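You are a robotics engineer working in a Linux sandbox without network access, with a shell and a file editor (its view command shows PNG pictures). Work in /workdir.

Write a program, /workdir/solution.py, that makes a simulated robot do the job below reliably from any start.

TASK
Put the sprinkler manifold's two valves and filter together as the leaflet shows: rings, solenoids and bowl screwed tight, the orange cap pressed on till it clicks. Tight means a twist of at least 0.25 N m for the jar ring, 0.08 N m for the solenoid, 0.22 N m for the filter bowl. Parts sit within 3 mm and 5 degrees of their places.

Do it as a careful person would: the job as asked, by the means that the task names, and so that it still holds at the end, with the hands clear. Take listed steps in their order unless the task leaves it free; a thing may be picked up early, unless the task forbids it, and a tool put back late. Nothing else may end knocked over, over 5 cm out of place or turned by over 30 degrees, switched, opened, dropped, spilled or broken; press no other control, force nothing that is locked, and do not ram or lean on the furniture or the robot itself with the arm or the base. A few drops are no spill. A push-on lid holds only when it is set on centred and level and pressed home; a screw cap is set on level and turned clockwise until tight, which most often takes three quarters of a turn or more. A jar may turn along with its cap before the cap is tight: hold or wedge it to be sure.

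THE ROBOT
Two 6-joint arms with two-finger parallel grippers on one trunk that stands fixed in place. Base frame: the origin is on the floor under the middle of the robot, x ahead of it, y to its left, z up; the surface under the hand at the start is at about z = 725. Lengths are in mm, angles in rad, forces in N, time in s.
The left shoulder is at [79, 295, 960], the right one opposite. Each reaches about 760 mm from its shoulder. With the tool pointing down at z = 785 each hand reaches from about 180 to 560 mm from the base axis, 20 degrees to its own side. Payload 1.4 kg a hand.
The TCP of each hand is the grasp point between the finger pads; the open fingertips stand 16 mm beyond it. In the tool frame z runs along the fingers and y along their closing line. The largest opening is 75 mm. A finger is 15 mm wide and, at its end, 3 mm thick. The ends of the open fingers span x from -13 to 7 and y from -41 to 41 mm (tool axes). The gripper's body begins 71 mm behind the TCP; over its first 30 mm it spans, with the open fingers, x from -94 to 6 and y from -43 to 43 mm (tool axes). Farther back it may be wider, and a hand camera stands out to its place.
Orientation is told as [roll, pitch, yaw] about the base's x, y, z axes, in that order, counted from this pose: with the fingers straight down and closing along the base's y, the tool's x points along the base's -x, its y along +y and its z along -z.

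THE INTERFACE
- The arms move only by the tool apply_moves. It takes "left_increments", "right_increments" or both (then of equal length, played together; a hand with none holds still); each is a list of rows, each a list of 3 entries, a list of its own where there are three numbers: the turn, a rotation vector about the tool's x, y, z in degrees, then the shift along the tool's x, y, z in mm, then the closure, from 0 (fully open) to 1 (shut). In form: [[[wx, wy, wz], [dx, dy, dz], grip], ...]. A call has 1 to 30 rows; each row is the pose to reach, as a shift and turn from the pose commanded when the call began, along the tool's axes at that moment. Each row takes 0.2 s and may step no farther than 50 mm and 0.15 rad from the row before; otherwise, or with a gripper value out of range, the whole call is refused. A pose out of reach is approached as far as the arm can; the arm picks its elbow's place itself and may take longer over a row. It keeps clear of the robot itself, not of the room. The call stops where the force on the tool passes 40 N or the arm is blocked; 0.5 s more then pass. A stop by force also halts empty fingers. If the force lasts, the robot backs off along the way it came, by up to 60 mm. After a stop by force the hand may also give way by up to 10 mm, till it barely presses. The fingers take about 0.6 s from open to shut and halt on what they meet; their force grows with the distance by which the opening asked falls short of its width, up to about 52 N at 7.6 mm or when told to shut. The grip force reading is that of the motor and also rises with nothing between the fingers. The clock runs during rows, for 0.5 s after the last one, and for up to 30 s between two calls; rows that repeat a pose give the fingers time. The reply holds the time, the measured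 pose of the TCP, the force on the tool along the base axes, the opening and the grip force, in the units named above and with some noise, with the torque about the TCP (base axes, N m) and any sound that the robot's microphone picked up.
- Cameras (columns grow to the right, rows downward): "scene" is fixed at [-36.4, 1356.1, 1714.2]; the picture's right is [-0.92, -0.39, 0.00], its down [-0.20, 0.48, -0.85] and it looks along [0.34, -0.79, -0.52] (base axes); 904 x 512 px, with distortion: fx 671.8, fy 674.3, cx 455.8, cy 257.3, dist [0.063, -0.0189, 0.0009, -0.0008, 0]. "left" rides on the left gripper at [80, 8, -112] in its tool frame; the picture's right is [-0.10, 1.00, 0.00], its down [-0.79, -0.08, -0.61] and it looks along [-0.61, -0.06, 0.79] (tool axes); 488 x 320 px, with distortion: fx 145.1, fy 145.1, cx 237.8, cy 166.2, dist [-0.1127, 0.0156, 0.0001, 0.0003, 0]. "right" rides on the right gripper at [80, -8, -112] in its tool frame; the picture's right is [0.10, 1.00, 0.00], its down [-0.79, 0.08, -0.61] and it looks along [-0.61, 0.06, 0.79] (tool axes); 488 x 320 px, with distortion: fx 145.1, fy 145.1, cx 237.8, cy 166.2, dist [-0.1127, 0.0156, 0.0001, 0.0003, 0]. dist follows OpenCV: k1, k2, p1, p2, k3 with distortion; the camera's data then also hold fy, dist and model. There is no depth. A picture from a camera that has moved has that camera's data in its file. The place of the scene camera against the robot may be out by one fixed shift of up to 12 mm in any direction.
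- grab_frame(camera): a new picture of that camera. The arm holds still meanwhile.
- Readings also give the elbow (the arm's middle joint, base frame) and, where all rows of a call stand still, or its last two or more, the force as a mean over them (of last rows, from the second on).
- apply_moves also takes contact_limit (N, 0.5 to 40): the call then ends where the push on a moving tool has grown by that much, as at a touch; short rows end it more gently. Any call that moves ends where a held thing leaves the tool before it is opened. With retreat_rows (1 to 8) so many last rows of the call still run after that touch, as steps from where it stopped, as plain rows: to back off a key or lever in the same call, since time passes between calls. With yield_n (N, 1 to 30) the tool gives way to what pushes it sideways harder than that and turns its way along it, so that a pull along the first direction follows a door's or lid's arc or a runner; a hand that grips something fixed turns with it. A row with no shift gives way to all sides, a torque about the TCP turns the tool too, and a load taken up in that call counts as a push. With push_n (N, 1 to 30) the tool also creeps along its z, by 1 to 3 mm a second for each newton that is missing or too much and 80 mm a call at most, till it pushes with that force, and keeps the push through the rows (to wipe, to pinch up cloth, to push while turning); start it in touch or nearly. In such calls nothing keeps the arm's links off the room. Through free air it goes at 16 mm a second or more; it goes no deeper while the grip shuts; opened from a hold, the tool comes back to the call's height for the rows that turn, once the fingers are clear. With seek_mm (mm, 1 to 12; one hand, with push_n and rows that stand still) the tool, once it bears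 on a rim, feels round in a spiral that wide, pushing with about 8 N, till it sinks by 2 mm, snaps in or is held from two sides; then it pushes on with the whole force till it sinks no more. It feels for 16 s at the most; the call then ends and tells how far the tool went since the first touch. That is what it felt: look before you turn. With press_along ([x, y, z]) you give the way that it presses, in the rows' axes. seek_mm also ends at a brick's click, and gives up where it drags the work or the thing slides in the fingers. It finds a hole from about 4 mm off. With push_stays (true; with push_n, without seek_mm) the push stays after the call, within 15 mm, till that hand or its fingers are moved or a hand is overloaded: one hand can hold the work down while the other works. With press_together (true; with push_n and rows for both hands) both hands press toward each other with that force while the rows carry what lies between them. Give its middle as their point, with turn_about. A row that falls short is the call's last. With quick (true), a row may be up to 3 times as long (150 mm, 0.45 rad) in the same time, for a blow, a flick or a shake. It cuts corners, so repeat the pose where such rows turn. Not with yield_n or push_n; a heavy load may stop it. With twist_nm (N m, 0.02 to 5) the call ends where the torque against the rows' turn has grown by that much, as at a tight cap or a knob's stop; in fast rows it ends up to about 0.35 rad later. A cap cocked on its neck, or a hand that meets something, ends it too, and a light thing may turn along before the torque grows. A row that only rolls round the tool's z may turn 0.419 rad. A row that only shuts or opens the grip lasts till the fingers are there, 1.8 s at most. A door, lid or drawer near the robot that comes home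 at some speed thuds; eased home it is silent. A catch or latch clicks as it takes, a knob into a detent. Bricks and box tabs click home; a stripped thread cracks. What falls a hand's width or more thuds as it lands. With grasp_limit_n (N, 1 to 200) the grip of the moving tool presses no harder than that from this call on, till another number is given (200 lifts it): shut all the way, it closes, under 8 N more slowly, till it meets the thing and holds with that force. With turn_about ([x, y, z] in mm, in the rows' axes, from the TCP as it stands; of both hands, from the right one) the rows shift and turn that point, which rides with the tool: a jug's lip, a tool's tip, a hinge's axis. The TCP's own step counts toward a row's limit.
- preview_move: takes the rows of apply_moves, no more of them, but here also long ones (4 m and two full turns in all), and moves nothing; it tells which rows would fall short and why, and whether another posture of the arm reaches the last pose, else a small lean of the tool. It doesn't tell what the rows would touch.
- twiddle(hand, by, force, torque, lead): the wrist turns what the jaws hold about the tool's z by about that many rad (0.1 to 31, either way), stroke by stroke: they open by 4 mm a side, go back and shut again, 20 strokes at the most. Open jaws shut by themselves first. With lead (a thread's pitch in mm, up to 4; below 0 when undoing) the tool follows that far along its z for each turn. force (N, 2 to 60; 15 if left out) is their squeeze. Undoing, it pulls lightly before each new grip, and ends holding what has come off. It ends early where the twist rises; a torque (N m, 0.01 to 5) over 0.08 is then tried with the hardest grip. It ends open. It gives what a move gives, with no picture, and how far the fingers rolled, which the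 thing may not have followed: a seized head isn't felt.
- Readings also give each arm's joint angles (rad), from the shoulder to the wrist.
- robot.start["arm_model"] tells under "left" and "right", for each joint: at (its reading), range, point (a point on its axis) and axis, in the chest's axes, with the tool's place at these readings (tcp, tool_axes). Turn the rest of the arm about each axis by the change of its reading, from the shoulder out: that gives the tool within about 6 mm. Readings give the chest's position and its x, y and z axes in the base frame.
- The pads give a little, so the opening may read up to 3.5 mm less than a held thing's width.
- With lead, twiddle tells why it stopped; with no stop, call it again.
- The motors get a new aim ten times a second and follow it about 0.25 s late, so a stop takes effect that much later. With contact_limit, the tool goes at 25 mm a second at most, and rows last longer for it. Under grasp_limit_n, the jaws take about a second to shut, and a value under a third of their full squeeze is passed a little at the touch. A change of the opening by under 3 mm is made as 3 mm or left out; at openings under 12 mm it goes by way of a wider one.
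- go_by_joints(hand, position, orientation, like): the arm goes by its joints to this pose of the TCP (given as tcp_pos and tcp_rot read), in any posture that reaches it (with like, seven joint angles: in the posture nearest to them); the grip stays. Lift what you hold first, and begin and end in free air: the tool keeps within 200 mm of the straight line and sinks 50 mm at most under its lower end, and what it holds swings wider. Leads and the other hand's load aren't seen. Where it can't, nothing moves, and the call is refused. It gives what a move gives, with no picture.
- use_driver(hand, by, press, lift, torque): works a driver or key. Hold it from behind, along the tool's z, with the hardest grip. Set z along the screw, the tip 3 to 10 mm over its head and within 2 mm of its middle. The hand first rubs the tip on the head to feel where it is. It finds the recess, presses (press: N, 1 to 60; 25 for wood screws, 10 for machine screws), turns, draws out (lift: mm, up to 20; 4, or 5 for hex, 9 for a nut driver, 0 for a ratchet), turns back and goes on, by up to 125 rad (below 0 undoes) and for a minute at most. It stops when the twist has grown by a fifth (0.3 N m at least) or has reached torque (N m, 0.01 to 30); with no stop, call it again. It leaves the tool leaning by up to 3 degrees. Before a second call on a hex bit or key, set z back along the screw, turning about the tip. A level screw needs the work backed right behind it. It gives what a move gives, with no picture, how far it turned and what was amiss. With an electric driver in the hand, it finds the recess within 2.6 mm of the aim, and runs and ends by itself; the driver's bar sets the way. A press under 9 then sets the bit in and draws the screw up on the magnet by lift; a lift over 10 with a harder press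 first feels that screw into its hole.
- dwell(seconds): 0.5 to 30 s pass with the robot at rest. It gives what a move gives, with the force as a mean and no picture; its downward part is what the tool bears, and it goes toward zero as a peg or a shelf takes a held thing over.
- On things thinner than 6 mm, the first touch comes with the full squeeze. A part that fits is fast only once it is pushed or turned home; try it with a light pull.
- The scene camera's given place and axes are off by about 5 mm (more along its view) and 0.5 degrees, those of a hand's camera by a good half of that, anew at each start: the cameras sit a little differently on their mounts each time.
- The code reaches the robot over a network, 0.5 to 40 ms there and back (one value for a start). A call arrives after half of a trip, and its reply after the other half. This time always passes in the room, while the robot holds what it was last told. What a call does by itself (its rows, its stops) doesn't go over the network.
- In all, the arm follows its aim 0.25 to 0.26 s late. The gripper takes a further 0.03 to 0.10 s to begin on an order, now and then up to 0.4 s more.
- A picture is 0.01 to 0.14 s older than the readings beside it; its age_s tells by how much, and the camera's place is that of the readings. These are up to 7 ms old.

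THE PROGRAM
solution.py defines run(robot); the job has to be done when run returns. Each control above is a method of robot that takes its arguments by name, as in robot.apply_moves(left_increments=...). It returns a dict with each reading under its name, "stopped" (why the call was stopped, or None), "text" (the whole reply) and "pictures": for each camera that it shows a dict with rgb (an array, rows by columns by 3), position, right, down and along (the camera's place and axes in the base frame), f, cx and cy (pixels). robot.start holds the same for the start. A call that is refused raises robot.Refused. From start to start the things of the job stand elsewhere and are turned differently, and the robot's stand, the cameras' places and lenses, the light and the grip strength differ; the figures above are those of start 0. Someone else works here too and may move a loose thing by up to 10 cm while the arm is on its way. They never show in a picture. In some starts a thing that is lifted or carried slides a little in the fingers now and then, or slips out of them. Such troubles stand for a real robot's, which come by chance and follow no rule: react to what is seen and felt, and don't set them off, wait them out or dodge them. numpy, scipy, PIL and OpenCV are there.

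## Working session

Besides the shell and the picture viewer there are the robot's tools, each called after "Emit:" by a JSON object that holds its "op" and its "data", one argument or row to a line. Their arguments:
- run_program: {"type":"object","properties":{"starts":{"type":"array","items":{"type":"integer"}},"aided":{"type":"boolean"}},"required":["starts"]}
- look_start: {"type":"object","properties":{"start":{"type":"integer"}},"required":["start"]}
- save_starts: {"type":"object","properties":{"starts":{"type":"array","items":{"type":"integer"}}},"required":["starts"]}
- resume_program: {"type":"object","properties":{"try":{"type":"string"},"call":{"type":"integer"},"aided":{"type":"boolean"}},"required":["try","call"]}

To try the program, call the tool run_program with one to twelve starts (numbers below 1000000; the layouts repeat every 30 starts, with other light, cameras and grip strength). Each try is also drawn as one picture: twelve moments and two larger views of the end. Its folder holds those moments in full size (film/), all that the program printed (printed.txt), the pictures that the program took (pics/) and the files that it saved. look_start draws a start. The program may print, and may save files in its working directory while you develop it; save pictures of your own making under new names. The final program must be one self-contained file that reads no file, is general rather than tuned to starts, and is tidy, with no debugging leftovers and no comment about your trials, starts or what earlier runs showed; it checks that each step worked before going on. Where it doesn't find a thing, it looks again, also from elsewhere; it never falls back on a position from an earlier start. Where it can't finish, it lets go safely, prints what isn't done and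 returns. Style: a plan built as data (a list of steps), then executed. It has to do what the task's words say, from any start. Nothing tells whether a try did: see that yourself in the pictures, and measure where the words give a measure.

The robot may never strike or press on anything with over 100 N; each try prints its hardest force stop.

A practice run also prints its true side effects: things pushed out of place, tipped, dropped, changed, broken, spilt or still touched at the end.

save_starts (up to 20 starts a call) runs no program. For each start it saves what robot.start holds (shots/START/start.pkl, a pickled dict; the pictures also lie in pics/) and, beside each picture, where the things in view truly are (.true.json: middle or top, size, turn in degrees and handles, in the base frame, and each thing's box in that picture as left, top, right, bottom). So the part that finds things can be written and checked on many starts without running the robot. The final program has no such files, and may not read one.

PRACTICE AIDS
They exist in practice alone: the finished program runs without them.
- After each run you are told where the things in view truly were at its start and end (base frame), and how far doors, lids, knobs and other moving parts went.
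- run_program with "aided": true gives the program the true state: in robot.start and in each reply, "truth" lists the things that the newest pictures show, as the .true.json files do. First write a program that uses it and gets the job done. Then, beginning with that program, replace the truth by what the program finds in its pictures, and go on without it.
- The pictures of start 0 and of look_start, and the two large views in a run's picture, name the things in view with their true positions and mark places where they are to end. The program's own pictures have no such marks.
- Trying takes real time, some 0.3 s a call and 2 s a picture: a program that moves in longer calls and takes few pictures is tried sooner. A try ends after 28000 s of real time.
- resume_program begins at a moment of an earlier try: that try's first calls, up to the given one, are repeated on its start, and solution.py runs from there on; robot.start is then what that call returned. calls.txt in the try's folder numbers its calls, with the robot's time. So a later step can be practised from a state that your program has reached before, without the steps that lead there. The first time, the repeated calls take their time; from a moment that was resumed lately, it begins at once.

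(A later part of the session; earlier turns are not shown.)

```bash
cd /workdir; wc -l src/*.py dev/exp.py dev/gx.py dev/harness.py; cat src/g_finding.py; cat dev/t31.py dev/t33.py
```

```text
   109 src/a_geometry.py
   145 src/b_shapes.py
   132 src/c_model.py
   156 src/d_vision.py
   297 src/e_arm.py
   273 src/f_bench.py
   193 src/g_finding.py
   255 src/h_plan.py
   165 src/i_skills.py
   263 src/j_fitting.py
    94 dev/exp.py
    63 dev/gx.py
    99 dev/harness.py
  2244 total
# ---------------------------------------------------------------- finding parts

TONES = np.array([[1 / 3, .707, .408], [1 / 3, 0, -.816], [1 / 3, -.707, .408]], np.float32)
SEARCHED = ((-340, 235), (-385, 370))       # in the board's frame


def tones(colours):
    """Brightness and two axes of hue; light and shade change only the first."""
    return np.log(np.maximum(colours, 0).astype(np.float32) + 12) @ TONES


def bell(offsets, sigma):
    return np.exp((offsets / np.float32(sigma)) ** 2 @ np.float32([-.5] * 3))


def blurred(image, width):
    return cv2.GaussianBlur(image, None, width)


class Evidence:
    """What a picture shows beyond the bare bench."""

    def __init__(self, view, bench, sought):
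        self.view, self.seen = view, tones(view.image)
        self.rays = view.rays(view.pixels(2))
        depth, colours, owners = (self.image(a) for a in cast(
            placed(bench.board, TABLE) + bench.fixture(*sought), view.eye, self.rays))
        self.depth, self.weight = np.minimum(depth, 1e4), np.isfinite(colours[..., 0]).astype(np.float32)
        seen, bare = cv2.resize(self.seen, None, None, .5, .5, cv2.INTER_AREA), tones(np.nan_to_num(colours))
        # The table's and the board's own tones follow the picture, with its blotches and soft shadows.
        close = (depth < 500) & (self.weight > 0)
        for owner in (0, 1):
            area = (owners == owner)[..., None].astype(np.float32)
            if (close & (owners == owner)).any():
                bare += area * np.median((seen - bare)[close & (owners == owner)], 0)
            for width, sigma in ((10, (.35, .04, .035)), (5, (.2, .035, .03)), (2.5, (.1, .03, .025))):
                alike = area * bell(seen - bare, sigma)[..., None]
                bare += area * blurred(alike * (seen - bare), width) / (blurred(alike, width)[..., None] + .03)
        bare, built = blurred(self.enlarged(bare), .7), cv2.dilate(np.float32(owners > 1), np.ones((3, 3)))
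        steep = np.hypot(*np.gradient(bare, axis=(0, 1))) * 1.2
        sigma = steep + np.float32([.07, .03, .025]) + self.enlarged(built)[..., None] * np.float32([.25, .04, .03])
        offsets = self.seen - bare
        self.bare = (bell(offsets, sigma) + .02 * bell(offsets + np.float32(.2 * X), sigma * np.float32([3, 1.5, 1.5]))) / sigma.prod(-1)
        even = np.exp(-(cv2.dilate(norm(steep), np.ones((5, 5))) / .05) ** 2)
        self.mirrored = .3 * even * bell(offsets + np.float32(.3 * X), (.17, .07, .05))
        self.weight *= 1 - .5 * built
        self.cover(view.hands + bench.scenery(*sought)[1:] + placed(bench.board, SURROUNDINGS))

    def image(self, values):
        return values.reshape(*self.view.size // 2, *values.shape[1:]).swapaxes(0, 1).astype(np.float32)

    def enlarged(self, image):
        return cv2.resize(image.astype(np.float32), tuple(self.view.size))

    def cover(self, bodies):
        """Known things hide what is behind them, and their own pixels tell nothing more."""
        depth = cv2.erode(self.image(cast(bodies, self.view.eye, self.rays)[0]), np.ones((3, 3)))
        self.weight[depth < self.depth + 10] = 0
        self.depth = np.minimum(self.depth, depth)

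    def maps(self, colours):
        """How much each pixel speaks for each colour, from -1 to 1; the last map is for their absence."""
        maps = []
        for colour in colours:
            mirror = np.isnan(colour[0])
            tone = tones(np.array(STEEL if mirror else colour) * .85)
            vivid = norm(tone[1:])
            hue = turn(X, np.arctan2(tone[2], tone[1])).astype(np.float32)
            odds = bell((self.seen - tone * np.float32([1, .88, .88])) @ hue, (.3, .05 + .22 * vivid, .04 + .05 * vivid))
            odds = (600 * odds + 3) / (self.bare + 8)
            maps.append(np.tanh(np.log(odds + mirror * (12 + 2000 * self.mirrored) / (self.bare + 8) ** .6) / 3))
        return np.float32(maps + [-np.maximum(np.max(maps, 0), 0)]) * self.enlarged(self.weight)


class Sprites:
    """Evenly spread points of a shape's visible surface, for each angle between its axis and the
    line of sight. Every third point lies just outside the outline."""
    STEP = 10 * DEG

    def __init__(self, shape):
        self.colours = np.array(list({str(colour): colour for colour in shape.colours}.values()))
        size, rows = shape.radius + 7, []
        plane = (np.arange(6000)[:, None] * [.754878, .56984] % 1 * 2 - 1) * size
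        for camera in turn(Y, np.arange(19) * self.STEP):
            eye, rays = 250 * camera[:, 2], unit(np.insert(plane, 2, -250, 1) @ camera.T)
            depth, colours, _ = shape.cast(eye + shape.middle, rays)
            hit = np.isfinite(depth)
            halo = abs(KDTree(plane[hit]).query(plane)[0] - 5) < 2
            some = np.c_[np.flatnonzero(hit)[:128].reshape(-1, 2), np.flatnonzero(halo)[:64]].ravel()
            paints = norm(np.nan_to_num(colours[some, None]) - np.nan_to_num(self.colours)).argmin(1)
            rows.append((eye + rays[some] * np.where(hit, depth, 250)[some, None],
                         np.where(hit[some], paints, len(self.colours)), hit.mean() * 4 * size ** 2))
        self.points, self.paints, self.areas = (np.array(column) for column in zip(*rows))

    @staticmethod
    @cache
    def of(kind):
        return Sprites(kind.shape)


@dataclass
class Find:
    pose: np.ndarray
    score: float            # the evidence for it
    quality: float          # the mean evidence of its pixels
    resting: bool           # it lies on the level floor


class Finder:
    """Looks for one kind of part in some pictures."""

    def __init__(self, bench, kind, pictures):
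        self.bench, self.kind, self.sprites = bench, kind, Sprites.of(kind)
        self.maps = [(picture, picture.maps(self.sprites.colours)) for picture in pictures]

    def nearest(self, point, count=5):
        def distance(picture):
            pixel, far = picture.view.project(point), norm(point - picture.view.eye)
            free = picture.view.shows(pixel) and picture.view.sample(pixel / 2, picture.depth) > far - 30
            return far + 1e3 * (not free)
        return sorted(self.maps, key=lambda pair: distance(pair[0]))[:count]

    def weigh(self, maps, poses, count):
        """The evidence for each pose, and the area that it comes from."""
        middles, axes = poses[:, :3] @ np.r_[self.kind.shape.middle, 1], poses[:, :3, 2]
        total, area = 0, 0
        for picture, stack in maps:
            view = picture.view
            sight = unit(view.eye - middles)
            k = np.round(angle_between(sight, axes) / Sprites.STEP).astype(int)
            aside = unit(np.cross(axes, sight))
            points = middles[:, None] + self.sprites.points[k, :count] @ np.stack([np.cross(aside, axes), aside, axes], 1)
            pixels = view.project(points)
            halved = pixels / 2 - .25
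            shown = view.shows(pixels) & (view.sample(halved, picture.depth) > norm(points - view.eye) - 6)
            pixels[..., 1] += self.sprites.paints[k, :count] * stack.shape[1]
            size = 1.5 * self.sprites.areas[k] * (200 / norm(view.eye - middles)) ** 2
            total = total + size * (shown * view.sample(pixels, stack.reshape(-1, stack.shape[2]))).mean(1)
            area = area + size / 1.5 * (shown * view.sample(halved, picture.weight)).mean(1)
        return total, area

    def spots(self, count):
        """The places on the floor above which the pictures agree most on the part's colours."""
        cell = np.clip(self.kind.radius / 2, 2.5, 6)
        xs, ys = (np.arange(*span, cell) for span in SEARCHED)
        floor = self.bench.on_floor(carry(self.bench.board, np.stack(grid(xs, ys, [0]), 1)))
        points = floor + np.linspace(3, max(self.kind.length - 1, 10), 4)[:, None, None] * Z
        total, weight = np.zeros(points.shape[:2]), np.full(points.shape[:2], .3)
        for picture, stack in self.maps:
            view = picture.view
            far = norm(points - view.eye)
            near = far < 480
            pixels = view.project(points[near])
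            counts = view.shows(pixels) * (view.sample(pixels / 2, picture.depth) > far[near] - 6) * (200 / far[near]) ** 2
            total[near] += counts * view.sample(pixels, stack[:-1].max(0))
            weight[near] += counts
        worth = (np.maximum(total / weight, 0) ** 2).sum(0).reshape(len(xs), -1)
        worth = blurred(worth, .6 * self.kind.radius / cell).ravel()
        for _ in range(count):
            spot = floor[worth.argmax()]
            worth[norm(floor - spot) < self.kind.shape.radius] = 0
            yield spot

    def refine(self, maps, pose, doubt):
        middle = carry(pose, self.kind.shape.middle)
        x, _ = search(lambda xs: self.weigh(maps, twist(xs, middle) @ pose, 75)[0], np.zeros(6), doubt, 6, 96,
                      self.bench.random)
        return twist(x, middle) @ pose

    def judge(self, maps, pose, resting):
        (score,), (area,) = self.weigh(maps, pose[None], 192)
        return Find(pose, score, score / (area + .2 * self.sprites.areas.mean()), resting)

    def near(self, spot):
        """The best pose near a place on the floor: at rest on it, unless another is clearly better."""
        kind, maps = self.kind, self.nearest(spot + self.kind.shape.middle)
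        standing, *lying = resting_poses(kind)
        rests = [standing] + [lowered(kind, turned_over(kind, standing))] * (not kind.reversible)
        rests += [frame(turn(Z, heading)) @ pose for pose in lying for heading in ROLLS[::3]]
        steps = np.linspace(-.6, .6, 7) * kind.shape.radius
        places = self.bench.on_floor(spot + np.stack(grid(steps, steps, [0]), 1))
        poses = moved(np.array(rests)[:, None], places).reshape(-1, 4, 4)
        scores, finds = self.weigh(maps, poses, 30)[0], []
        for _ in range(min(3, len(rests))):
            pose = poses[scores.argmax()]
            scores[angle_between(poses[:, :3, 2], pose[:3, 2]) < 40 * DEG] = -np.inf
            pose = self.refine(maps, pose, spread((0, 0, 12 * DEG), (steps[4], steps[4], 0)))
            finds.append(self.judge(maps, pose, True))
        loose = [self.judge(maps, self.refine(maps, find.pose, spread(12 * DEG, (2.5, 2.5, 4))), False) for find in finds]
        return max(finds + loose, key=lambda find: find.score * (1 if find.resting else .9))

    def anywhere(self, count=5):
        return max((self.near(spot) for spot in self.spots(count)), key=lambda find: find.score)
from sv import *
ORDER=[S.RING,S.DIAPHRAGM,S.CAP,S.GASKET,S.SOLENOID,S.SCREEN,S.BOWL,S.BONNET,S.SPRING,S.PLUNGER]
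for i in map(int,sys.argv[1:]):
    b,V=survey(i);T=b.parts;b.parts=[];t0=time.time()
    E=[S.Evidence(v,b,()) for v in V];t1=time.time();rows=[]
    for k in ORDER:
        F=S.Finder(b,k,E);fs=sorted([F.near(s) for s in F.spots(k.count+3)],key=lambda f:-f.score);kept=[]
        for f in fs:
            p=S.Part(k,f.pose)
            if any(S.norm(q.middle-p.middle)<k.radius*1.8 for q in kept): continue
            kept.append(p)
            t=min([t for t in T if t.kind is k] or [p],key=lambda t:S.norm(t.middle-p.middle));a=np.degrees(S.angle_between(t.axis,p.axis));a=min(a,180-a) if k.reversible else a
            e=S.norm(t.middle-p.middle);vs=[m[0].view for m in F.nearest(p.middle)]
            m,_,sh=S.fit_bodies(vs,[p.body],b.all_but(),p.middle,S.spread((1e-4,1e-4,.05),(1.5,1.5,.2)) if f.resting else S.spread(.05,1.5),(3,2))
            rows.append(dict(i=i,kind=k.name,rank=len(kept)-1,count=k.count,e=e,a=a,q=f.quality,s=f.score,sh=sh,rest=f.resting,tilt=np.degrees(np.arccos(t.axis[2])),ptilt=np.degrees(np.arccos(p.axis[2])),e2=S.norm(S.carry(m,p.middle)-t.middle),at=S.carry(S.inverse(b.board),p.middle),ntrue=sum(t.kind is k for t in T)))
        for p in kept[:k.count]:
            b.parts.append(p)
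            for e in E: e.cover([p.body])
    pickle.dump(rows,open(f'/workdir/tmp/det{i}.pkl','wb'));print(i,f'{t1-t0:.0f}s {time.time()-t1:.0f}s',end='; ',flush=True)
import pickle,glob,numpy as np
np.set_printoptions(precision=2,suppress=True)
R=[r for f in glob.glob('/workdir/tmp/det*.pkl') for r in pickle.load(open(f,'rb'))]
for k in dict.fromkeys(r['kind'] for r in R):
    K=[r for r in R if r['kind']==k];T=[r for r in K if r['e']<7 and r['rank']<r['count']];F=[r for r in K if r['e']>12]
    P=lambda L,n,p:np.percentile([r[n] for r in L] or [0],p)
    print(k,len(T),'true q',P(T,'q',[0,10,50]),'s',P(T,'s',[0,50]).round(),'sh',P(T,'sh',[0,10,50]),'e2',P(T,'e2',[50,90,100]),'| false q',P(F,'q',[50,90,100]),'s',P(F,'s',[90,100]).round(),'sh',P(F,'sh',[50,90,100]))
    for r in K:
        if (r['rank']<r['count'] and (r['e']>4.5 or r['a']>12)) or (r['rank']>=r['count'] and r['e']<7): print('     ',r['i'],'rank',r['rank'],'e %.1f a %.0f q %.2f s %.0f sh %.2f tilt %.0f/%.0f'%tuple(r[n] for n in 'e a q s sh tilt ptilt'.split()),'' if r['rest'] else 'L',r['at'].round(),'missing' if r['ntrue']<r['count'] else '')
```

```bash
cd /workdir; cat src/a_geometry.py src/c_model.py
```

```text
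"""Put the sprinkler manifold together: two valves and a filter, in the order of the leaflet.

The board and the manifold are the landmarks: every hand picture is fitted to their model, which
calibrates the soft arms as they work. All parts are bodies of revolution. Each is found in the
pictures, stood up or passed to the other hand by way of the bench where need be, set in its
place, screwed or pressed home, and looked at again.

Lengths are in mm and angles in rad; poses are 4 x 4 matrices in the frame of the bench.
"""
from dataclasses import dataclass, field
from functools import cache
from itertools import islice, product

import cv2
import numpy as np
from scipy.ndimage import minimum_filter1d
from scipy.spatial import KDTree
from scipy.spatial.transform import Rotation


class Trouble(Exception):
    """A step has gone wrong; it may be tried again."""


# ---------------------------------------------------------------- geometry

X, Y, Z = EYE = np.eye(3)
DEG = np.pi / 180


def norm(v):
    return np.sqrt(np.einsum("...i,...i", v, v))


def unit(v):
    return v / (norm(v)[..., None] + 1e-12)


def grid(*axes):
    """All combinations of the values, one array for each axis."""
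    return [a.ravel() for a in np.meshgrid(*axes, indexing="ij")]


def turn(axis, angle):
    """Rotation matrices about one unit axis."""
    k, angle = np.cross(EYE, axis), np.asarray(angle)[..., None, None]
    return EYE + np.sin(angle) * k + (1 - np.cos(angle)) * (k @ k)


def rotvec(rotation):
    return Rotation.from_matrix(rotation).as_rotvec()


def frame(rotation=EYE, place=(0, 0, 0)):
    pose = np.zeros(np.broadcast_shapes(np.shape(rotation)[:-2], np.shape(place)[:-1]) + (4, 4))
    pose[..., :3, :3], pose[..., :3, 3], pose[..., 3, 3] = rotation, place, 1
    return pose


def shift(x=0, y=0, z=0):
    return frame(EYE, np.stack(np.broadcast_arrays(x, y, z), -1))


def moved(pose, offset):
    return frame(pose[..., :3, :3], pose[..., :3, 3] + offset)


def inverse(pose):
    back = np.swapaxes(pose[..., :3, :3], -1, -2)
    return frame(back, -(back @ pose[..., :3, 3:])[..., 0])


def carry(pose, points):
    """Points given in a frame, in the frame's parent; many poses take a list of points each."""
    place = pose[:3, 3] if pose.ndim == 2 else pose[..., None, :3, 3]
    return np.asarray(points, float) @ np.swapaxes(pose[..., :3, :3], -1, -2) + place


def twist(x, centre=np.zeros(3)):
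    """The motion that turns by x[:3] about the centre and shifts by x[3:]."""
    rotation = Rotation.from_rotvec(x[..., :3]).as_matrix()
    return frame(rotation, centre - rotation @ centre + x[..., 3:])


def untwist(motion, centre):
    return np.r_[rotvec(motion[:3, :3]), carry(motion, centre) - centre]


def along(axis, place=(0, 0, 0)):
    """Frames whose z is the axis."""
    heading = np.arctan2(axis[..., 1], axis[..., 0])
    return frame(turn(Z, heading) @ turn(Y, np.arccos(np.clip(axis[..., 2], -1, 1))), place)


def angle_between(a, b):
    return np.arccos(np.clip((a * b).sum(-1), -1, 1))


def spread(turns, shifts, axes=EYE):
    """The covariance of a twist, from its deviations about and along some axes."""
    sigma = np.r_[np.broadcast_to(turns, 3), np.broadcast_to(shifts, 3)]
    root = np.kron(np.eye(2), axes) * sigma
    return root @ root.T


def between(a, b, count):
    """Evenly spaced poses after a, up to b."""
    share = np.arange(1, count + 1)[:, None] / count
    return twist(share * untwist(b @ inverse(a), a[:3, 3]), a[:3, 3]) @ a
# ---------------------------------------------------------------- the bench and the parts

WOOD, CLOTH, PLATE, CLEAT = (185, 150, 100), (105, 125, 102), (62, 66, 76), (160, 112, 68)
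HOUSING, PIPE, LABEL, PEG = (42, 46, 42), (205, 203, 198), (175, 170, 160), (150, 112, 70)
RED, WHITE, GREY, GREEN = (165, 52, 42), (200, 200, 195), (105, 108, 112), (42, 100, 55)
BLACK, YELLOW, MESH, ORANGE = (36, 36, 36), (200, 165, 25), (120, 106, 76), (205, 95, 25)
BLUE, STEEL, HOLE, RUST = (40, 75, 145), (165, 165, 162), (14, 14, 14), (110, 45, 5)
SHADE, MIRROR = (50, 52, 55), (np.nan,) * 3

# The board's frame has its origin in the middle of its top; the manifold's frame is the same
# when it stands midway between its cleats.
BOARD_TOP, BOARD_HALF, BOARD_THICK = 737, (140, 325), 12
PORTS = {"middle valve": (40, 0), "right valve": (40, -86), "filter": (40, 86)}
PEGS = [(-92, 128, 4.7, 6.2), (-92, 80, 4.7, 6.2), (-92, -87.8, 4.1, 13.5),
        (-92, -149.8, 4.1, 13.5), (-8, -286.2, 9.1, 9)]
GASKET_STAND = (-8, -212, 8)


def board_bodies():
    (x, y), here = BOARD_HALF, frame()
    bodies = [(Box((-x, x), (-y, y), (-BOARD_THICK, 0), WOOD, (40, 90, 1)), here),
              (Box((-23.8, -13), (-30, 30), (0, 5.8), CLEAT, (4, 14, 2)), here)]
    bodies += [(Box((15.3, 75.3), (123 * s, 133.8 * s), (0, 5.8), CLEAT, (14, 4, 2)), here)
               for s in (1, -1)]
    bodies += [(Lathe([(r, 0, PEG), (r, h), (0, h)], 12, 2), shift(x, y)) for x, y, r, h in PEGS]
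    socket = Lathe([(8.3, 0, PEG), (8.3, 8.3), (4.1, 8.3, (50, 35, 20)), (4.1, 0), (0, 0)], 16, 2)
    stand = Lathe([(22.5, 0, PEG), (22.5, 8), (19.8, 8), (19.8, 12, CLEAT), (0, 12)], 24, 1)
    return bodies + [(socket, shift(-92, 22)), (socket, shift(-92, -26)),
                     (stand, shift(*GASKET_STAND[:2]))]


VALVE = Lathe([(24.8, 5, HOUSING), (24.8, 50), (21.4, 50), (21.4, 43), (15.4, 43, HOLE), (15.4, 30),
               (8.8, 30), (8.8, 34.8, (130, 130, 128)), (4.6, 34.8, HOLE), (0, 34.8)])
FILTER_HEAD = Lathe([(20.1, 5, HOUSING), (20.1, 33), (24.4, 33), (24.4, 37), (20.1, 37), (20.1, 50),
                     (13.1, 50, HOLE), (13.1, 20), (0, 20)])
MOUTHS = {name: (FILTER_HEAD if name == "filter" else VALVE, shift(*place)) for name, place in PORTS.items()}


def manifold_bodies():
    outlet = Lathe([(0, 0, HOUSING), (14, 0), (14, 11), (12.5, 11), (12.5, 75)], 24)
    pipe = [(0, -109, PIPE), (16, -109)]
    for start in (-64.4, 21.6):
        pipe += [(16, start), (12.6, start), (12.6, start + 42.8), (16, start + 42.8)]
    pipe = Lathe(pipe + [(16, 107.7), (0, 107.7)], 20, 8)
    bodies = [(Box((-12, 102), (-122, 122), (0, 5), PLATE, (25, 50, 1)), frame()),
              (pipe, frame(turn(X, -90 * DEG), (86.3, 0, 21)))]
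    for name, (x, y) in PORTS.items():
        bodies += [MOUTHS[name],
                   (outlet, frame(turn(Y, 90 * DEG), (-9.7, y, 21))),
                   (Box((-6.6, 2.2), (y - 35.2, y - 16.6), (5, 5.2), LABEL, (4, 6, 1)), frame())]
    return bodies


BOARD, MANIFOLD = board_bodies(), manifold_bodies()
TABLE = [(Box((-330, 330), (-600, 600), (-60, -BOARD_THICK), CLOTH), frame())]
# Room that is left to the leaflet behind the board and to the tray and the cloths beside it.
SURROUNDINGS = [(Box((0, 30), (-185, 260), (0, 320)), frame(turn(Y, 15 * DEG), (148, 0, -12))),
                (Box((-200, 200), (345, 650), (-12, 35)), frame()),
                (Box((-200, 300), (-650, -385), (-12, 20)), frame()),
                (Box((-136, 108), (-590, -372), (-12, 50)), frame())]


@dataclass(eq=False)
class Kind:
    """A kind of part. Its frame has the origin at its foot and z along its axis."""
    name: str
    count: int
    shape: Lathe
    bands: tuple                # where it may be held: (radius, from z, to z)
    squeeze: float              # N
    reversible: bool = False    # both ends are alike
    soft: bool = False

    @property
    def length(self):
        return 2 * self.shape.middle[2]

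    @property
    def radius(self):
        return self.shape.corners[:, 0].max()


DIAPHRAGM = Kind("diaphragm", 2, Lathe([
    (0, 0, WHITE), (9, 0), (9, 8, RED), (20.9, 8), (20.9, 11), (9.6, 11, WHITE), (9.6, 19.3),
    (4.55, 19.3), (4.55, 26), (0, 26)]), ((9.6, 11, 19.3),), 15)
SPRING = Kind("spring", 2, Lathe([
    (5.3, 0, STEEL), (6.8, 0), (6.8, 18), (5.3, 18), (5.3, 0)], 24), ((6.8, 0, 18),), 12, True)
BONNET = Kind("bonnet", 2, Lathe([
    (0, 20, SHADE), (13, 20), (13, 0, GREY), (20.9, 0), (20.9, 6), (16.3, 6), (16.3, 28.3),
    (12.4, 28.3), (12.4, 46), (8.2, 46, SHADE), (8.2, 37, HOLE), (0, 37)]),
    ((16.3, 6, 28.3), (12.4, 28.3, 46)), 30)
RING = Kind("jar ring", 2, Lathe([
    (25.3, 0, GREEN), (29.4, 0), (29.4, 17.5), (16.9, 17.5), (16.9, 15, (20, 45, 25)), (25.3, 15),
    (25.3, 0)]), ((29.4, 0, 17.5),), 28)
PLUNGER = Kind("plunger", 2, Lathe([
    (0, 0, STEEL), (3, 0), (4, 1, MIRROR), (4, 29, STEEL), (3, 30), (0, 30)], 16),
    ((4, 1, 29),), 45, True)
SOLENOID = Kind("solenoid", 2, Lathe([
    (0, 6, HOLE), (4.4, 6), (4.4, 0, BLACK), (7.4, 0), (7.4, 8.5), (12.55, 8.5),
    (12.55, 20.4, YELLOW), (12.55, 37, BLACK), (12.55, 46), (0, 46)], 32), ((12.55, 8.5, 46),), 25)
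GASKET = Kind("gasket", 1, Lathe([
    (20.5, 0, BLUE), (25.1, 0), (25.1, 3.8), (20.5, 3.8), (20.5, 0)]), (), 15, True, True)
SCREEN = Kind("filter screen", 1, Lathe([
    (9.9, 0, YELLOW), (12.65, 0), (12.65, 7), (12.3, 7, MESH), (12.3, 63, YELLOW), (12.65, 63),
    (12.65, 70), (9.9, 70, SHADE), (9.9, 0)], 32, 8), ((12.65, 0, 70),), 30, True)
BOWL = Kind("filter bowl", 1, Lathe([
    (0, 70, HOLE), (16, 70), (16, 15), (21, 15), (21, 0, BLACK), (24.1, 0), (24.1, 17.8), (18.9, 17.8),
    (18.9, 78), (15, 80), (7.5, 80), (7.5, 91), (0, 91)], 40, 8), ((18.9, 17.8, 78),), 40)
CAP = Kind("orange cap", 1, Lathe([
    (0, 12, RUST), (7.8, 12), (7.8, 0, ORANGE), (11.8, 0), (11.8, 15), (0, 15)], 32),
    ((11.8, 0, 15),), 35)
KINDS = [DIAPHRAGM, SPRING, BONNET, RING, PLUNGER, SOLENOID, GASKET, SCREEN, BOWL, CAP]


@dataclass(eq=False)
class Part:
    kind: Kind
    pose: np.ndarray
    port: str = None            # where it is fitted
    views: list = field(default_factory=list)   # pictures of it where it lies now

    @property
    def body(self):
        return self.kind.shape, self.pose

    @property
    def middle(self):
        return carry(self.pose, self.kind.shape.middle)

    @property
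    def axis(self):
        return self.pose[:3, 2]
```

```bash
cd /workdir; cat src/b_shapes.py src/d_vision.py
```

```text
# ---------------------------------------------------------------- shapes

class Lathe:
    """A body of revolution about z. Its profile runs anticlockwise through (r, z) or
    (r, z, colour); a colour holds from that corner on."""

    def __init__(self, profile, around=40, lengthwise=5):
        self.corners = np.array([p[:2] for p in profile], float)
        colours = []
        for corner in profile[:-1]:
            colours.append(corner[2] if len(corner) > 2 else colours[-1])
        self.colours = np.array(colours, float)
        self.around, self.lengthwise = around, lengthwise
        self.sides = np.diff(self.corners, axis=0)
        self.normals = unit(self.sides[:, ::-1] * [1, -1])
        r, z = self.corners.T
        self.middle = Z * (z.min() + z.max()) / 2
        self.radius = np.hypot(r, z - self.middle[2]).max()
        self.drums, levels = [], np.unique(z)
        walls = np.maximum(r[:-1], r[1:])
        for low, high in zip(levels, levels[1:]):
            rising, falling = (z[:-1] <= low) & (z[1:] >= high), (z[:-1] >= high) & (z[1:] <= low)
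            drum = [walls[rising].max(), walls[falling].max(initial=-99), low, high]
            if self.drums and self.drums[-1][:2] == drum[:2]:
                drum[2] = self.drums.pop()[2]
            self.drums.append(drum)

    def distance(self, points, wider_than=0):
        """How far points are from the body, taken as a stack of drums; negative inside."""
        r, z = np.hypot(points[..., 0], points[..., 1]), points[..., 2]
        least = np.full(r.shape, np.inf)
        for outer, inner, low, high in self.drums:
            if outer > wider_than:
                a, b = np.maximum(r - outer, inner - r), np.maximum(low - z, z - high)
                outside = np.hypot(np.maximum(a, 0), np.maximum(b, 0))
                least = np.minimum(least, outside + np.minimum(np.maximum(a, b), 0))
        return least

    def cast(self, eye, rays):
        """Distance, colour and normal where rays meet the surface."""
        nr, nz = self.normals.T
        r0, z0 = self.corners[:-1].T
        k = nr * r0 + nz * (z0 - eye[2])
        a = np.outer(rays[:, 0] ** 2 + rays[:, 1] ** 2, nr ** 2) - np.outer(rays[:, 2] ** 2, nz ** 2)
        b = np.outer(rays[:, :2] @ eye[:2], nr ** 2) + np.outer(rays[:, 2], nz * k)
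        root = np.sqrt(np.maximum(b * b - a * (nr ** 2 * (eye[:2] @ eye[:2]) - k * k), 0))
        t = np.stack([-b - root, -b + root], 1) / np.where(abs(a) < 1e-12, 1e-12, a)[:, None]
        x, y, z = (eye[i] + t * rays[:, i, None, None] for i in range(3))
        dr, dz = np.sqrt(x * x + y * y) - r0, z - z0
        share = (dr * self.sides[:, 0] + dz * self.sides[:, 1]) / norm(self.sides) ** 2
        on_side = (t > 0) & (share >= 0) & (share <= 1) & (abs(dr * nr + dz * nz) < .01)
        t = np.where(on_side, t, np.inf).reshape(len(rays), -1)
        side, t = t.argmin(1) % len(nr), t.min(1)
        outward = unit(eye[:2] + rays[:, :2] * np.minimum(t, 1e4)[:, None])
        return t, self.colours[side], np.c_[outward * nr[side, None], nz[side]]

    def outline(self, eye):
        """Points, directions and lengths of the rims and of the flanks as seen from the eye."""
        rims = self.corners[self.corners[:, 0] > 0]
        r, z = np.repeat(rims, self.around, 0).T
        a = np.tile(np.arange(self.around) * 2 * np.pi / self.around, len(rims))
        pieces = [(np.c_[r * np.cos(a), r * np.sin(a), z], np.c_[-np.sin(a), np.cos(a), 0 * a],
                   r * 2 * np.pi / self.around)]
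        n = self.lengthwise
        for corner, side, normal in zip(self.corners, self.sides, self.normals):
            if normal[0] > .05:
                reach = corner[0] + normal[1] / normal[0] * (corner[1] - eye[2])
                half = np.arccos(np.clip(reach / (norm(eye[:2]) + 1e-9), -1, 1))
                for a in np.arctan2(eye[1], eye[0]) + np.array([half, -half]):
                    plane = np.array([[np.cos(a), np.sin(a), 0], Z])
                    pieces.append(((corner + (np.arange(n)[:, None] + .5) / n * side) @ plane,
                                   np.tile(unit(side) @ plane, (n, 1)), np.full(n, norm(side) / n)))
        return [np.concatenate(p) for p in zip(*pieces)]


class Box:
    """A block between two values of x, y and z; a slope (normal, offset) may cut a piece off."""

    def __init__(self, x, y, z, colour=(np.nan,) * 3, counts=(8, 8, 1), slopes=()):
        low, high = np.sort([x, y, z]).T.astype(float)
        self.middle, self.half, self.radius = (low + high) / 2, (high - low) / 2, norm(high - low) / 2
        self.colour, self.counts = np.array(colour, float), counts
        self.normals = np.vstack([EYE, -EYE] + [s[0] for s in slopes])
        self.offsets = np.r_[high, -low, [s[1] for s in slopes]]

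    def distance(self, points):
        beyond = abs(points - self.middle) - self.half
        return norm(np.maximum(beyond, 0)) + np.minimum(beyond.max(-1), 0)

    def cast(self, eye, rays):
        rate = rays @ self.normals.T
        t = (self.offsets - self.normals @ eye) / np.where(abs(rate) < 1e-12, 1e-12, rate)
        entries = np.where(rate < 0, t, -np.inf)
        enter, leave = entries.max(1), np.where(rate >= 0, t, np.inf).min(1)
        return (np.where((enter < leave) & (enter > 0), enter, np.inf),
                np.broadcast_to(self.colour, rays.shape), self.normals[entries.argmax(1)])

    def outline(self, eye):
        pieces = []
        for i, n in enumerate(self.counts):
            spans = [(-1, 1)] * 3
            spans[i] = (2 * np.arange(n) + 1) / n - 1
            pieces.append((self.middle + np.stack(grid(*spans), 1) * self.half,
                           np.tile(EYE[i], (4 * n, 1)), np.full(4 * n, 2 * self.half[i] / n)))
        return [np.concatenate(p) for p in zip(*pieces)]


def placed(pose, bodies):
    """A body is a pair of shape and pose."""
    return [(shape, pose @ own) for shape, own in bodies]


def cast(bodies, eye, rays):
    """Distance, shaded colour and number of the first body that each ray meets."""
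    depth, colour = np.full(len(rays), np.inf), np.full(rays.shape, np.nan)
    owner = np.full(len(rays), -1)
    for i, (shape, pose) in enumerate(bodies):
        middle = carry(pose, shape.middle) - eye
        ahead = rays @ middle
        near = np.flatnonzero((middle @ middle - ahead ** 2 < shape.radius ** 2)
                              & (ahead - shape.radius < depth) & (ahead + shape.radius > 0))
        if len(near):
            t, paint, normal = shape.cast((eye - pose[:3, 3]) @ pose[:3, :3], rays[near] @ pose[:3, :3])
            hit = t < depth[near]
            near = near[hit]
            depth[near], owner[near] = t[hit], i
            colour[near] = paint[hit] * (.78 + .22 * normal[hit] @ pose[2, :3])[:, None]
    return depth, colour, owner


def gaps(bodies, points, radii, far=30):
    """The room between each ball and the bodies, told up to far."""
    flat = points.reshape(-1, 3)
    radii = np.broadcast_to(radii, points.shape[:-1]).ravel()
    room = np.full(len(flat), float(far))
    low, high = flat.min(0) - radii.max() - far, flat.max(0) + radii.max() + far
    squares = (flat * flat).sum(1)
    for shape, pose in bodies:
        middle = carry(pose, shape.middle)
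        if norm(middle - np.clip(middle, low, high)) < shape.radius:
            near = np.flatnonzero(squares - 2 * flat @ middle + middle @ middle
                                  < (shape.radius + radii + far) ** 2)
            local = (flat[near] - pose[:3, 3]) @ pose[:3, :3]
            room[near] = np.minimum(room[near], shape.distance(local) - radii[near])
    return room.reshape(points.shape[:-1])
# ---------------------------------------------------------------- pictures and edges

class View:
    """A picture with its lens and the pose of its camera."""

    def __init__(self, picture):
        self.image = picture["rgb"].astype(np.float32)
        self.size = np.array(self.image.shape[1::-1])
        self.focal = np.array([picture["f"], picture.get("fy", picture["f"])])
        self.centre = np.array([picture["cx"], picture["cy"]])
        self.distortion = np.array(picture.get("dist", np.zeros(5)), float)
        u, _, v = np.linalg.svd(np.array([picture[k] for k in ("right", "down", "along")]).T)
        self.pose = frame(u @ v, picture["position"])
        self.hands = []         # the bodies of the robot that may be in the way

    @property
    def eye(self):
        return self.pose[:3, 3]

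    def project(self, points):
        local = (points - self.eye) @ self.pose[:3, :3]
        x, y = (local[..., i] / np.maximum(local[..., 2], 1e-3) for i in (0, 1))
        (k1, k2, p1, p2, k3), (fx, fy), (cx, cy) = self.distortion, self.focal, self.centre
        rr = x * x + y * y
        gain = 1 + rr * (k1 + rr * (k2 + rr * k3)) + 2 * (p2 * x + p1 * y)
        pixels = np.stack([(x * gain + rr * p2) * fx + cx, (y * gain + rr * p1) * fy + cy], -1)
        pixels[(abs(x) * fx > .75 * self.size[0]) | (abs(y) * fy > .75 * self.size[1])] = -999
        return pixels

    def rays(self, pixels):
        x = ((pixels - self.centre) / self.focal).reshape(-1, 1, 2)
        x = cv2.undistortPointsIter(x, EYE, self.distortion, None, None, (1, 20, 0))[:, 0]
        return unit(np.c_[x, np.ones(len(x))]) @ self.pose[:3, :3].T

    def shows(self, pixels, border=2):
        inside = (pixels > border) & (pixels < self.size - 1 - border)
        return inside[..., 0] & inside[..., 1]

    def sample(self, pixels, image=None):
        image = self.image if image is None else image
        count = pixels.size // 2
        rows = np.resize(pixels.astype(np.float32), (-(-count // 1024), 1024, 2))
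        values = cv2.remap(image, rows, None, cv2.INTER_LINEAR, borderMode=cv2.BORDER_REPLICATE)
        return values.reshape((-1,) + image.shape[2:])[:count].reshape(pixels.shape[:-1] + image.shape[2:])

    def pixels(self, step):
        return np.stack(grid(*(np.arange(step / 2 - .5, n, step) for n in self.size)), 1)

    def balance(self, bodies):
        """Take out the colour cast: the board, the first of the bodies, is to look like wood."""
        pixels = self.pixels(8)
        colours = self.sample(pixels)[cast(bodies + self.hands, self.eye, self.rays(pixels))[2] == 0]
        colours = colours[colours[:, 0] > 1.2 * colours[:, 2]]
        if len(colours) > 20:
            self.image = self.image * (WOOD / np.median(colours, 0)).astype(np.float32)


class Edges:
    """Points of a model's outline, each with the places across it where the picture has an edge."""
    STEP = .5

    def __init__(self, view, points, directions, lengths, reach, colours):
        """colours are those expected on the two sides, NaN where they aren't known."""
        self.view, self.points = view, points
        self.pixels, tangents, scale = self.project(view, points, directions)
        self.normals = tangents[:, ::-1] * [1, -1]
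        self.weights = np.minimum(lengths * scale, 6) / 3
        half = int(reach / self.STEP)
        steps = np.arange(-half - 4, half + 5)[:, None] * self.STEP
        line = self.pixels[:, None] + steps * self.normals[:, None]
        aside = (np.clip(self.weights, .3, 1.5)[:, None] * tangents)[:, None]
        seen = (view.sample(line) + view.sample(line + aside) + view.sample(line - aside)) / 3
        change, expected = seen[:, 6:-2] - seen[:, 2:-6], colours[1] - colours[0]
        known = ~np.isnan(expected[:, :1])
        size = norm(change)
        agreeing = np.where(known, (change * unit(np.nan_to_num(expected))[:, None]).sum(2), size)
        strength = np.maximum(agreeing, 0) ** 2 / (size + 1e-6)
        ratio = np.log((np.stack([seen[:, :-8], seen[:, 8:]]) + 12) / (colours[:, :, None] + 12))
        light = ratio.mean(-1, keepdims=True)
        unlike = np.nan_to_num((light[..., 0] / .55) ** 2 + (norm(ratio - light) / .25) ** 2).sum(0)
        a, b, c = strength[:, :-2], strength[:, 1:-1], strength[:, 2:]
        faint = 6 + .15 * np.where(known, norm(expected)[:, None], 40)
        quality = np.where((b >= a) & (b > c), b * b / (b * b + faint ** 2) / (1 + unlike[:, 1:-1] / 2), 0)
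        best = np.argsort(-quality, axis=1)[:, :4]
        fine = np.clip((a - c) / 2 / np.minimum(a - 2 * b + c, -1e-6), -.5, .5)
        self.offsets = (best + 1 - half + np.take_along_axis(fine, best, 1)) * self.STEP
        self.quality = np.take_along_axis(quality, best, 1)

    @staticmethod
    def project(view, points, directions):
        pixels = view.project(points)
        step = (view.project(points + .1 * directions) - pixels) * 10
        return pixels, unit(step), norm(step)

    def slopes(self, centre):
        """How far each point moves across its edge as the model twists about the centre."""
        push = np.stack([((self.view.project(self.points + .1 * axis) - self.pixels) * self.normals).sum(1)
                         for axis in EYE], 1) * 10
        return np.c_[np.cross(self.points - centre, push), push]


def find_edges(view, bodies, others, reach, above=-np.inf):
    """Look for the visible outline of the bodies, up to reach pixels from where it should be."""
    pieces = []
    for i, (shape, pose) in enumerate(bodies):
        points, directions, lengths = shape.outline(carry(inverse(pose), view.eye))
        pieces.append((carry(pose, points), directions @ pose[:3, :3].T, lengths, np.full(len(points), i)))
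    points, directions, lengths, owners = (np.concatenate(p) for p in zip(*pieces))
    pixels, tangents, scale = Edges.project(view, points, directions)
    everything, distance = bodies + others + view.hands, norm(points - view.eye)
    keep = np.flatnonzero(view.shows(pixels, 4) & (lengths * scale > .25) & (points[:, 2] > above))
    keep = keep[cast(everything, view.eye, unit(points[keep] - view.eye))[0] > distance[keep] - 1.5]
    if len(keep) < 3:
        return None
    across = .8 * tangents[keep, ::-1] * [1, -1]
    depth, colours, seen = cast(everything, view.eye, view.rays(np.r_[pixels[keep] - across, pixels[keep] + across]))
    depth, colours, seen = depth.reshape(2, -1), colours.reshape(2, -1, 3), seen.reshape(2, -1)
    hidden = ((seen >= len(bodies)) & (depth < distance[keep] - 3)).any(0)
    useful = (seen == owners[keep]).any(0) & ~hidden & ~(norm(colours[1] - colours[0]) < 12)
    if useful.sum() < 3:
        return None
    keep = keep[useful]
    edges = Edges(view, points[keep], directions[keep], lengths[keep], reach, colours[:, useful])
    edges.owners = owners[keep]
    return edges


def fit_edges(edge_sets, slopes, prior, covariance, reach):
    """The motion that best lays the outlines on their edges, the pictures' information about it
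    and the share of the outline that found an edge."""
    offsets, quality, weights = (np.concatenate([getattr(e, name) for e in edge_sets])
                                 for name in ("offsets", "quality", "weights"))
    stiffness, x = np.linalg.inv(covariance), np.zeros(len(prior))
    for width in np.repeat(np.geomspace(reach / 2, .7, 5), 3):
        miss = offsets - (slopes @ x)[:, None]
        belief = quality * np.exp(-.5 * (miss / width) ** 2)
        belief *= weights[:, None] * np.sqrt(quality) / (belief.sum(1, keepdims=True) + .08)
        information = slopes.T @ (slopes * belief.sum(1)[:, None]) / width ** 2
        pull = slopes.T @ (belief * miss).sum(1) / width ** 2 + stiffness @ (prior - x)
        x = x + np.linalg.solve(information + stiffness, pull)
    return x, information, belief.sum() / weights.sum()


def fit_bodies(views, bodies, others, centre, covariance, reaches=(5, 3), **options):
    """The motion about the centre that lays the bodies on their edges in the views."""
    motion, information, share = frame(), np.zeros((6, 6)), 0.
    for reach in reaches:
        found = [find_edges(view, placed(motion, bodies), others, reach, **options) for view in views]
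        found = [edges for edges in found if edges]
        if not found:
            break
        middle = carry(motion, centre)
        x, information, share = fit_edges(found, np.vstack([e.slopes(middle) for e in found]),
                                          untwist(inverse(motion), middle), covariance, reach)
        motion = twist(x, middle) @ motion
    return motion, information, share
```

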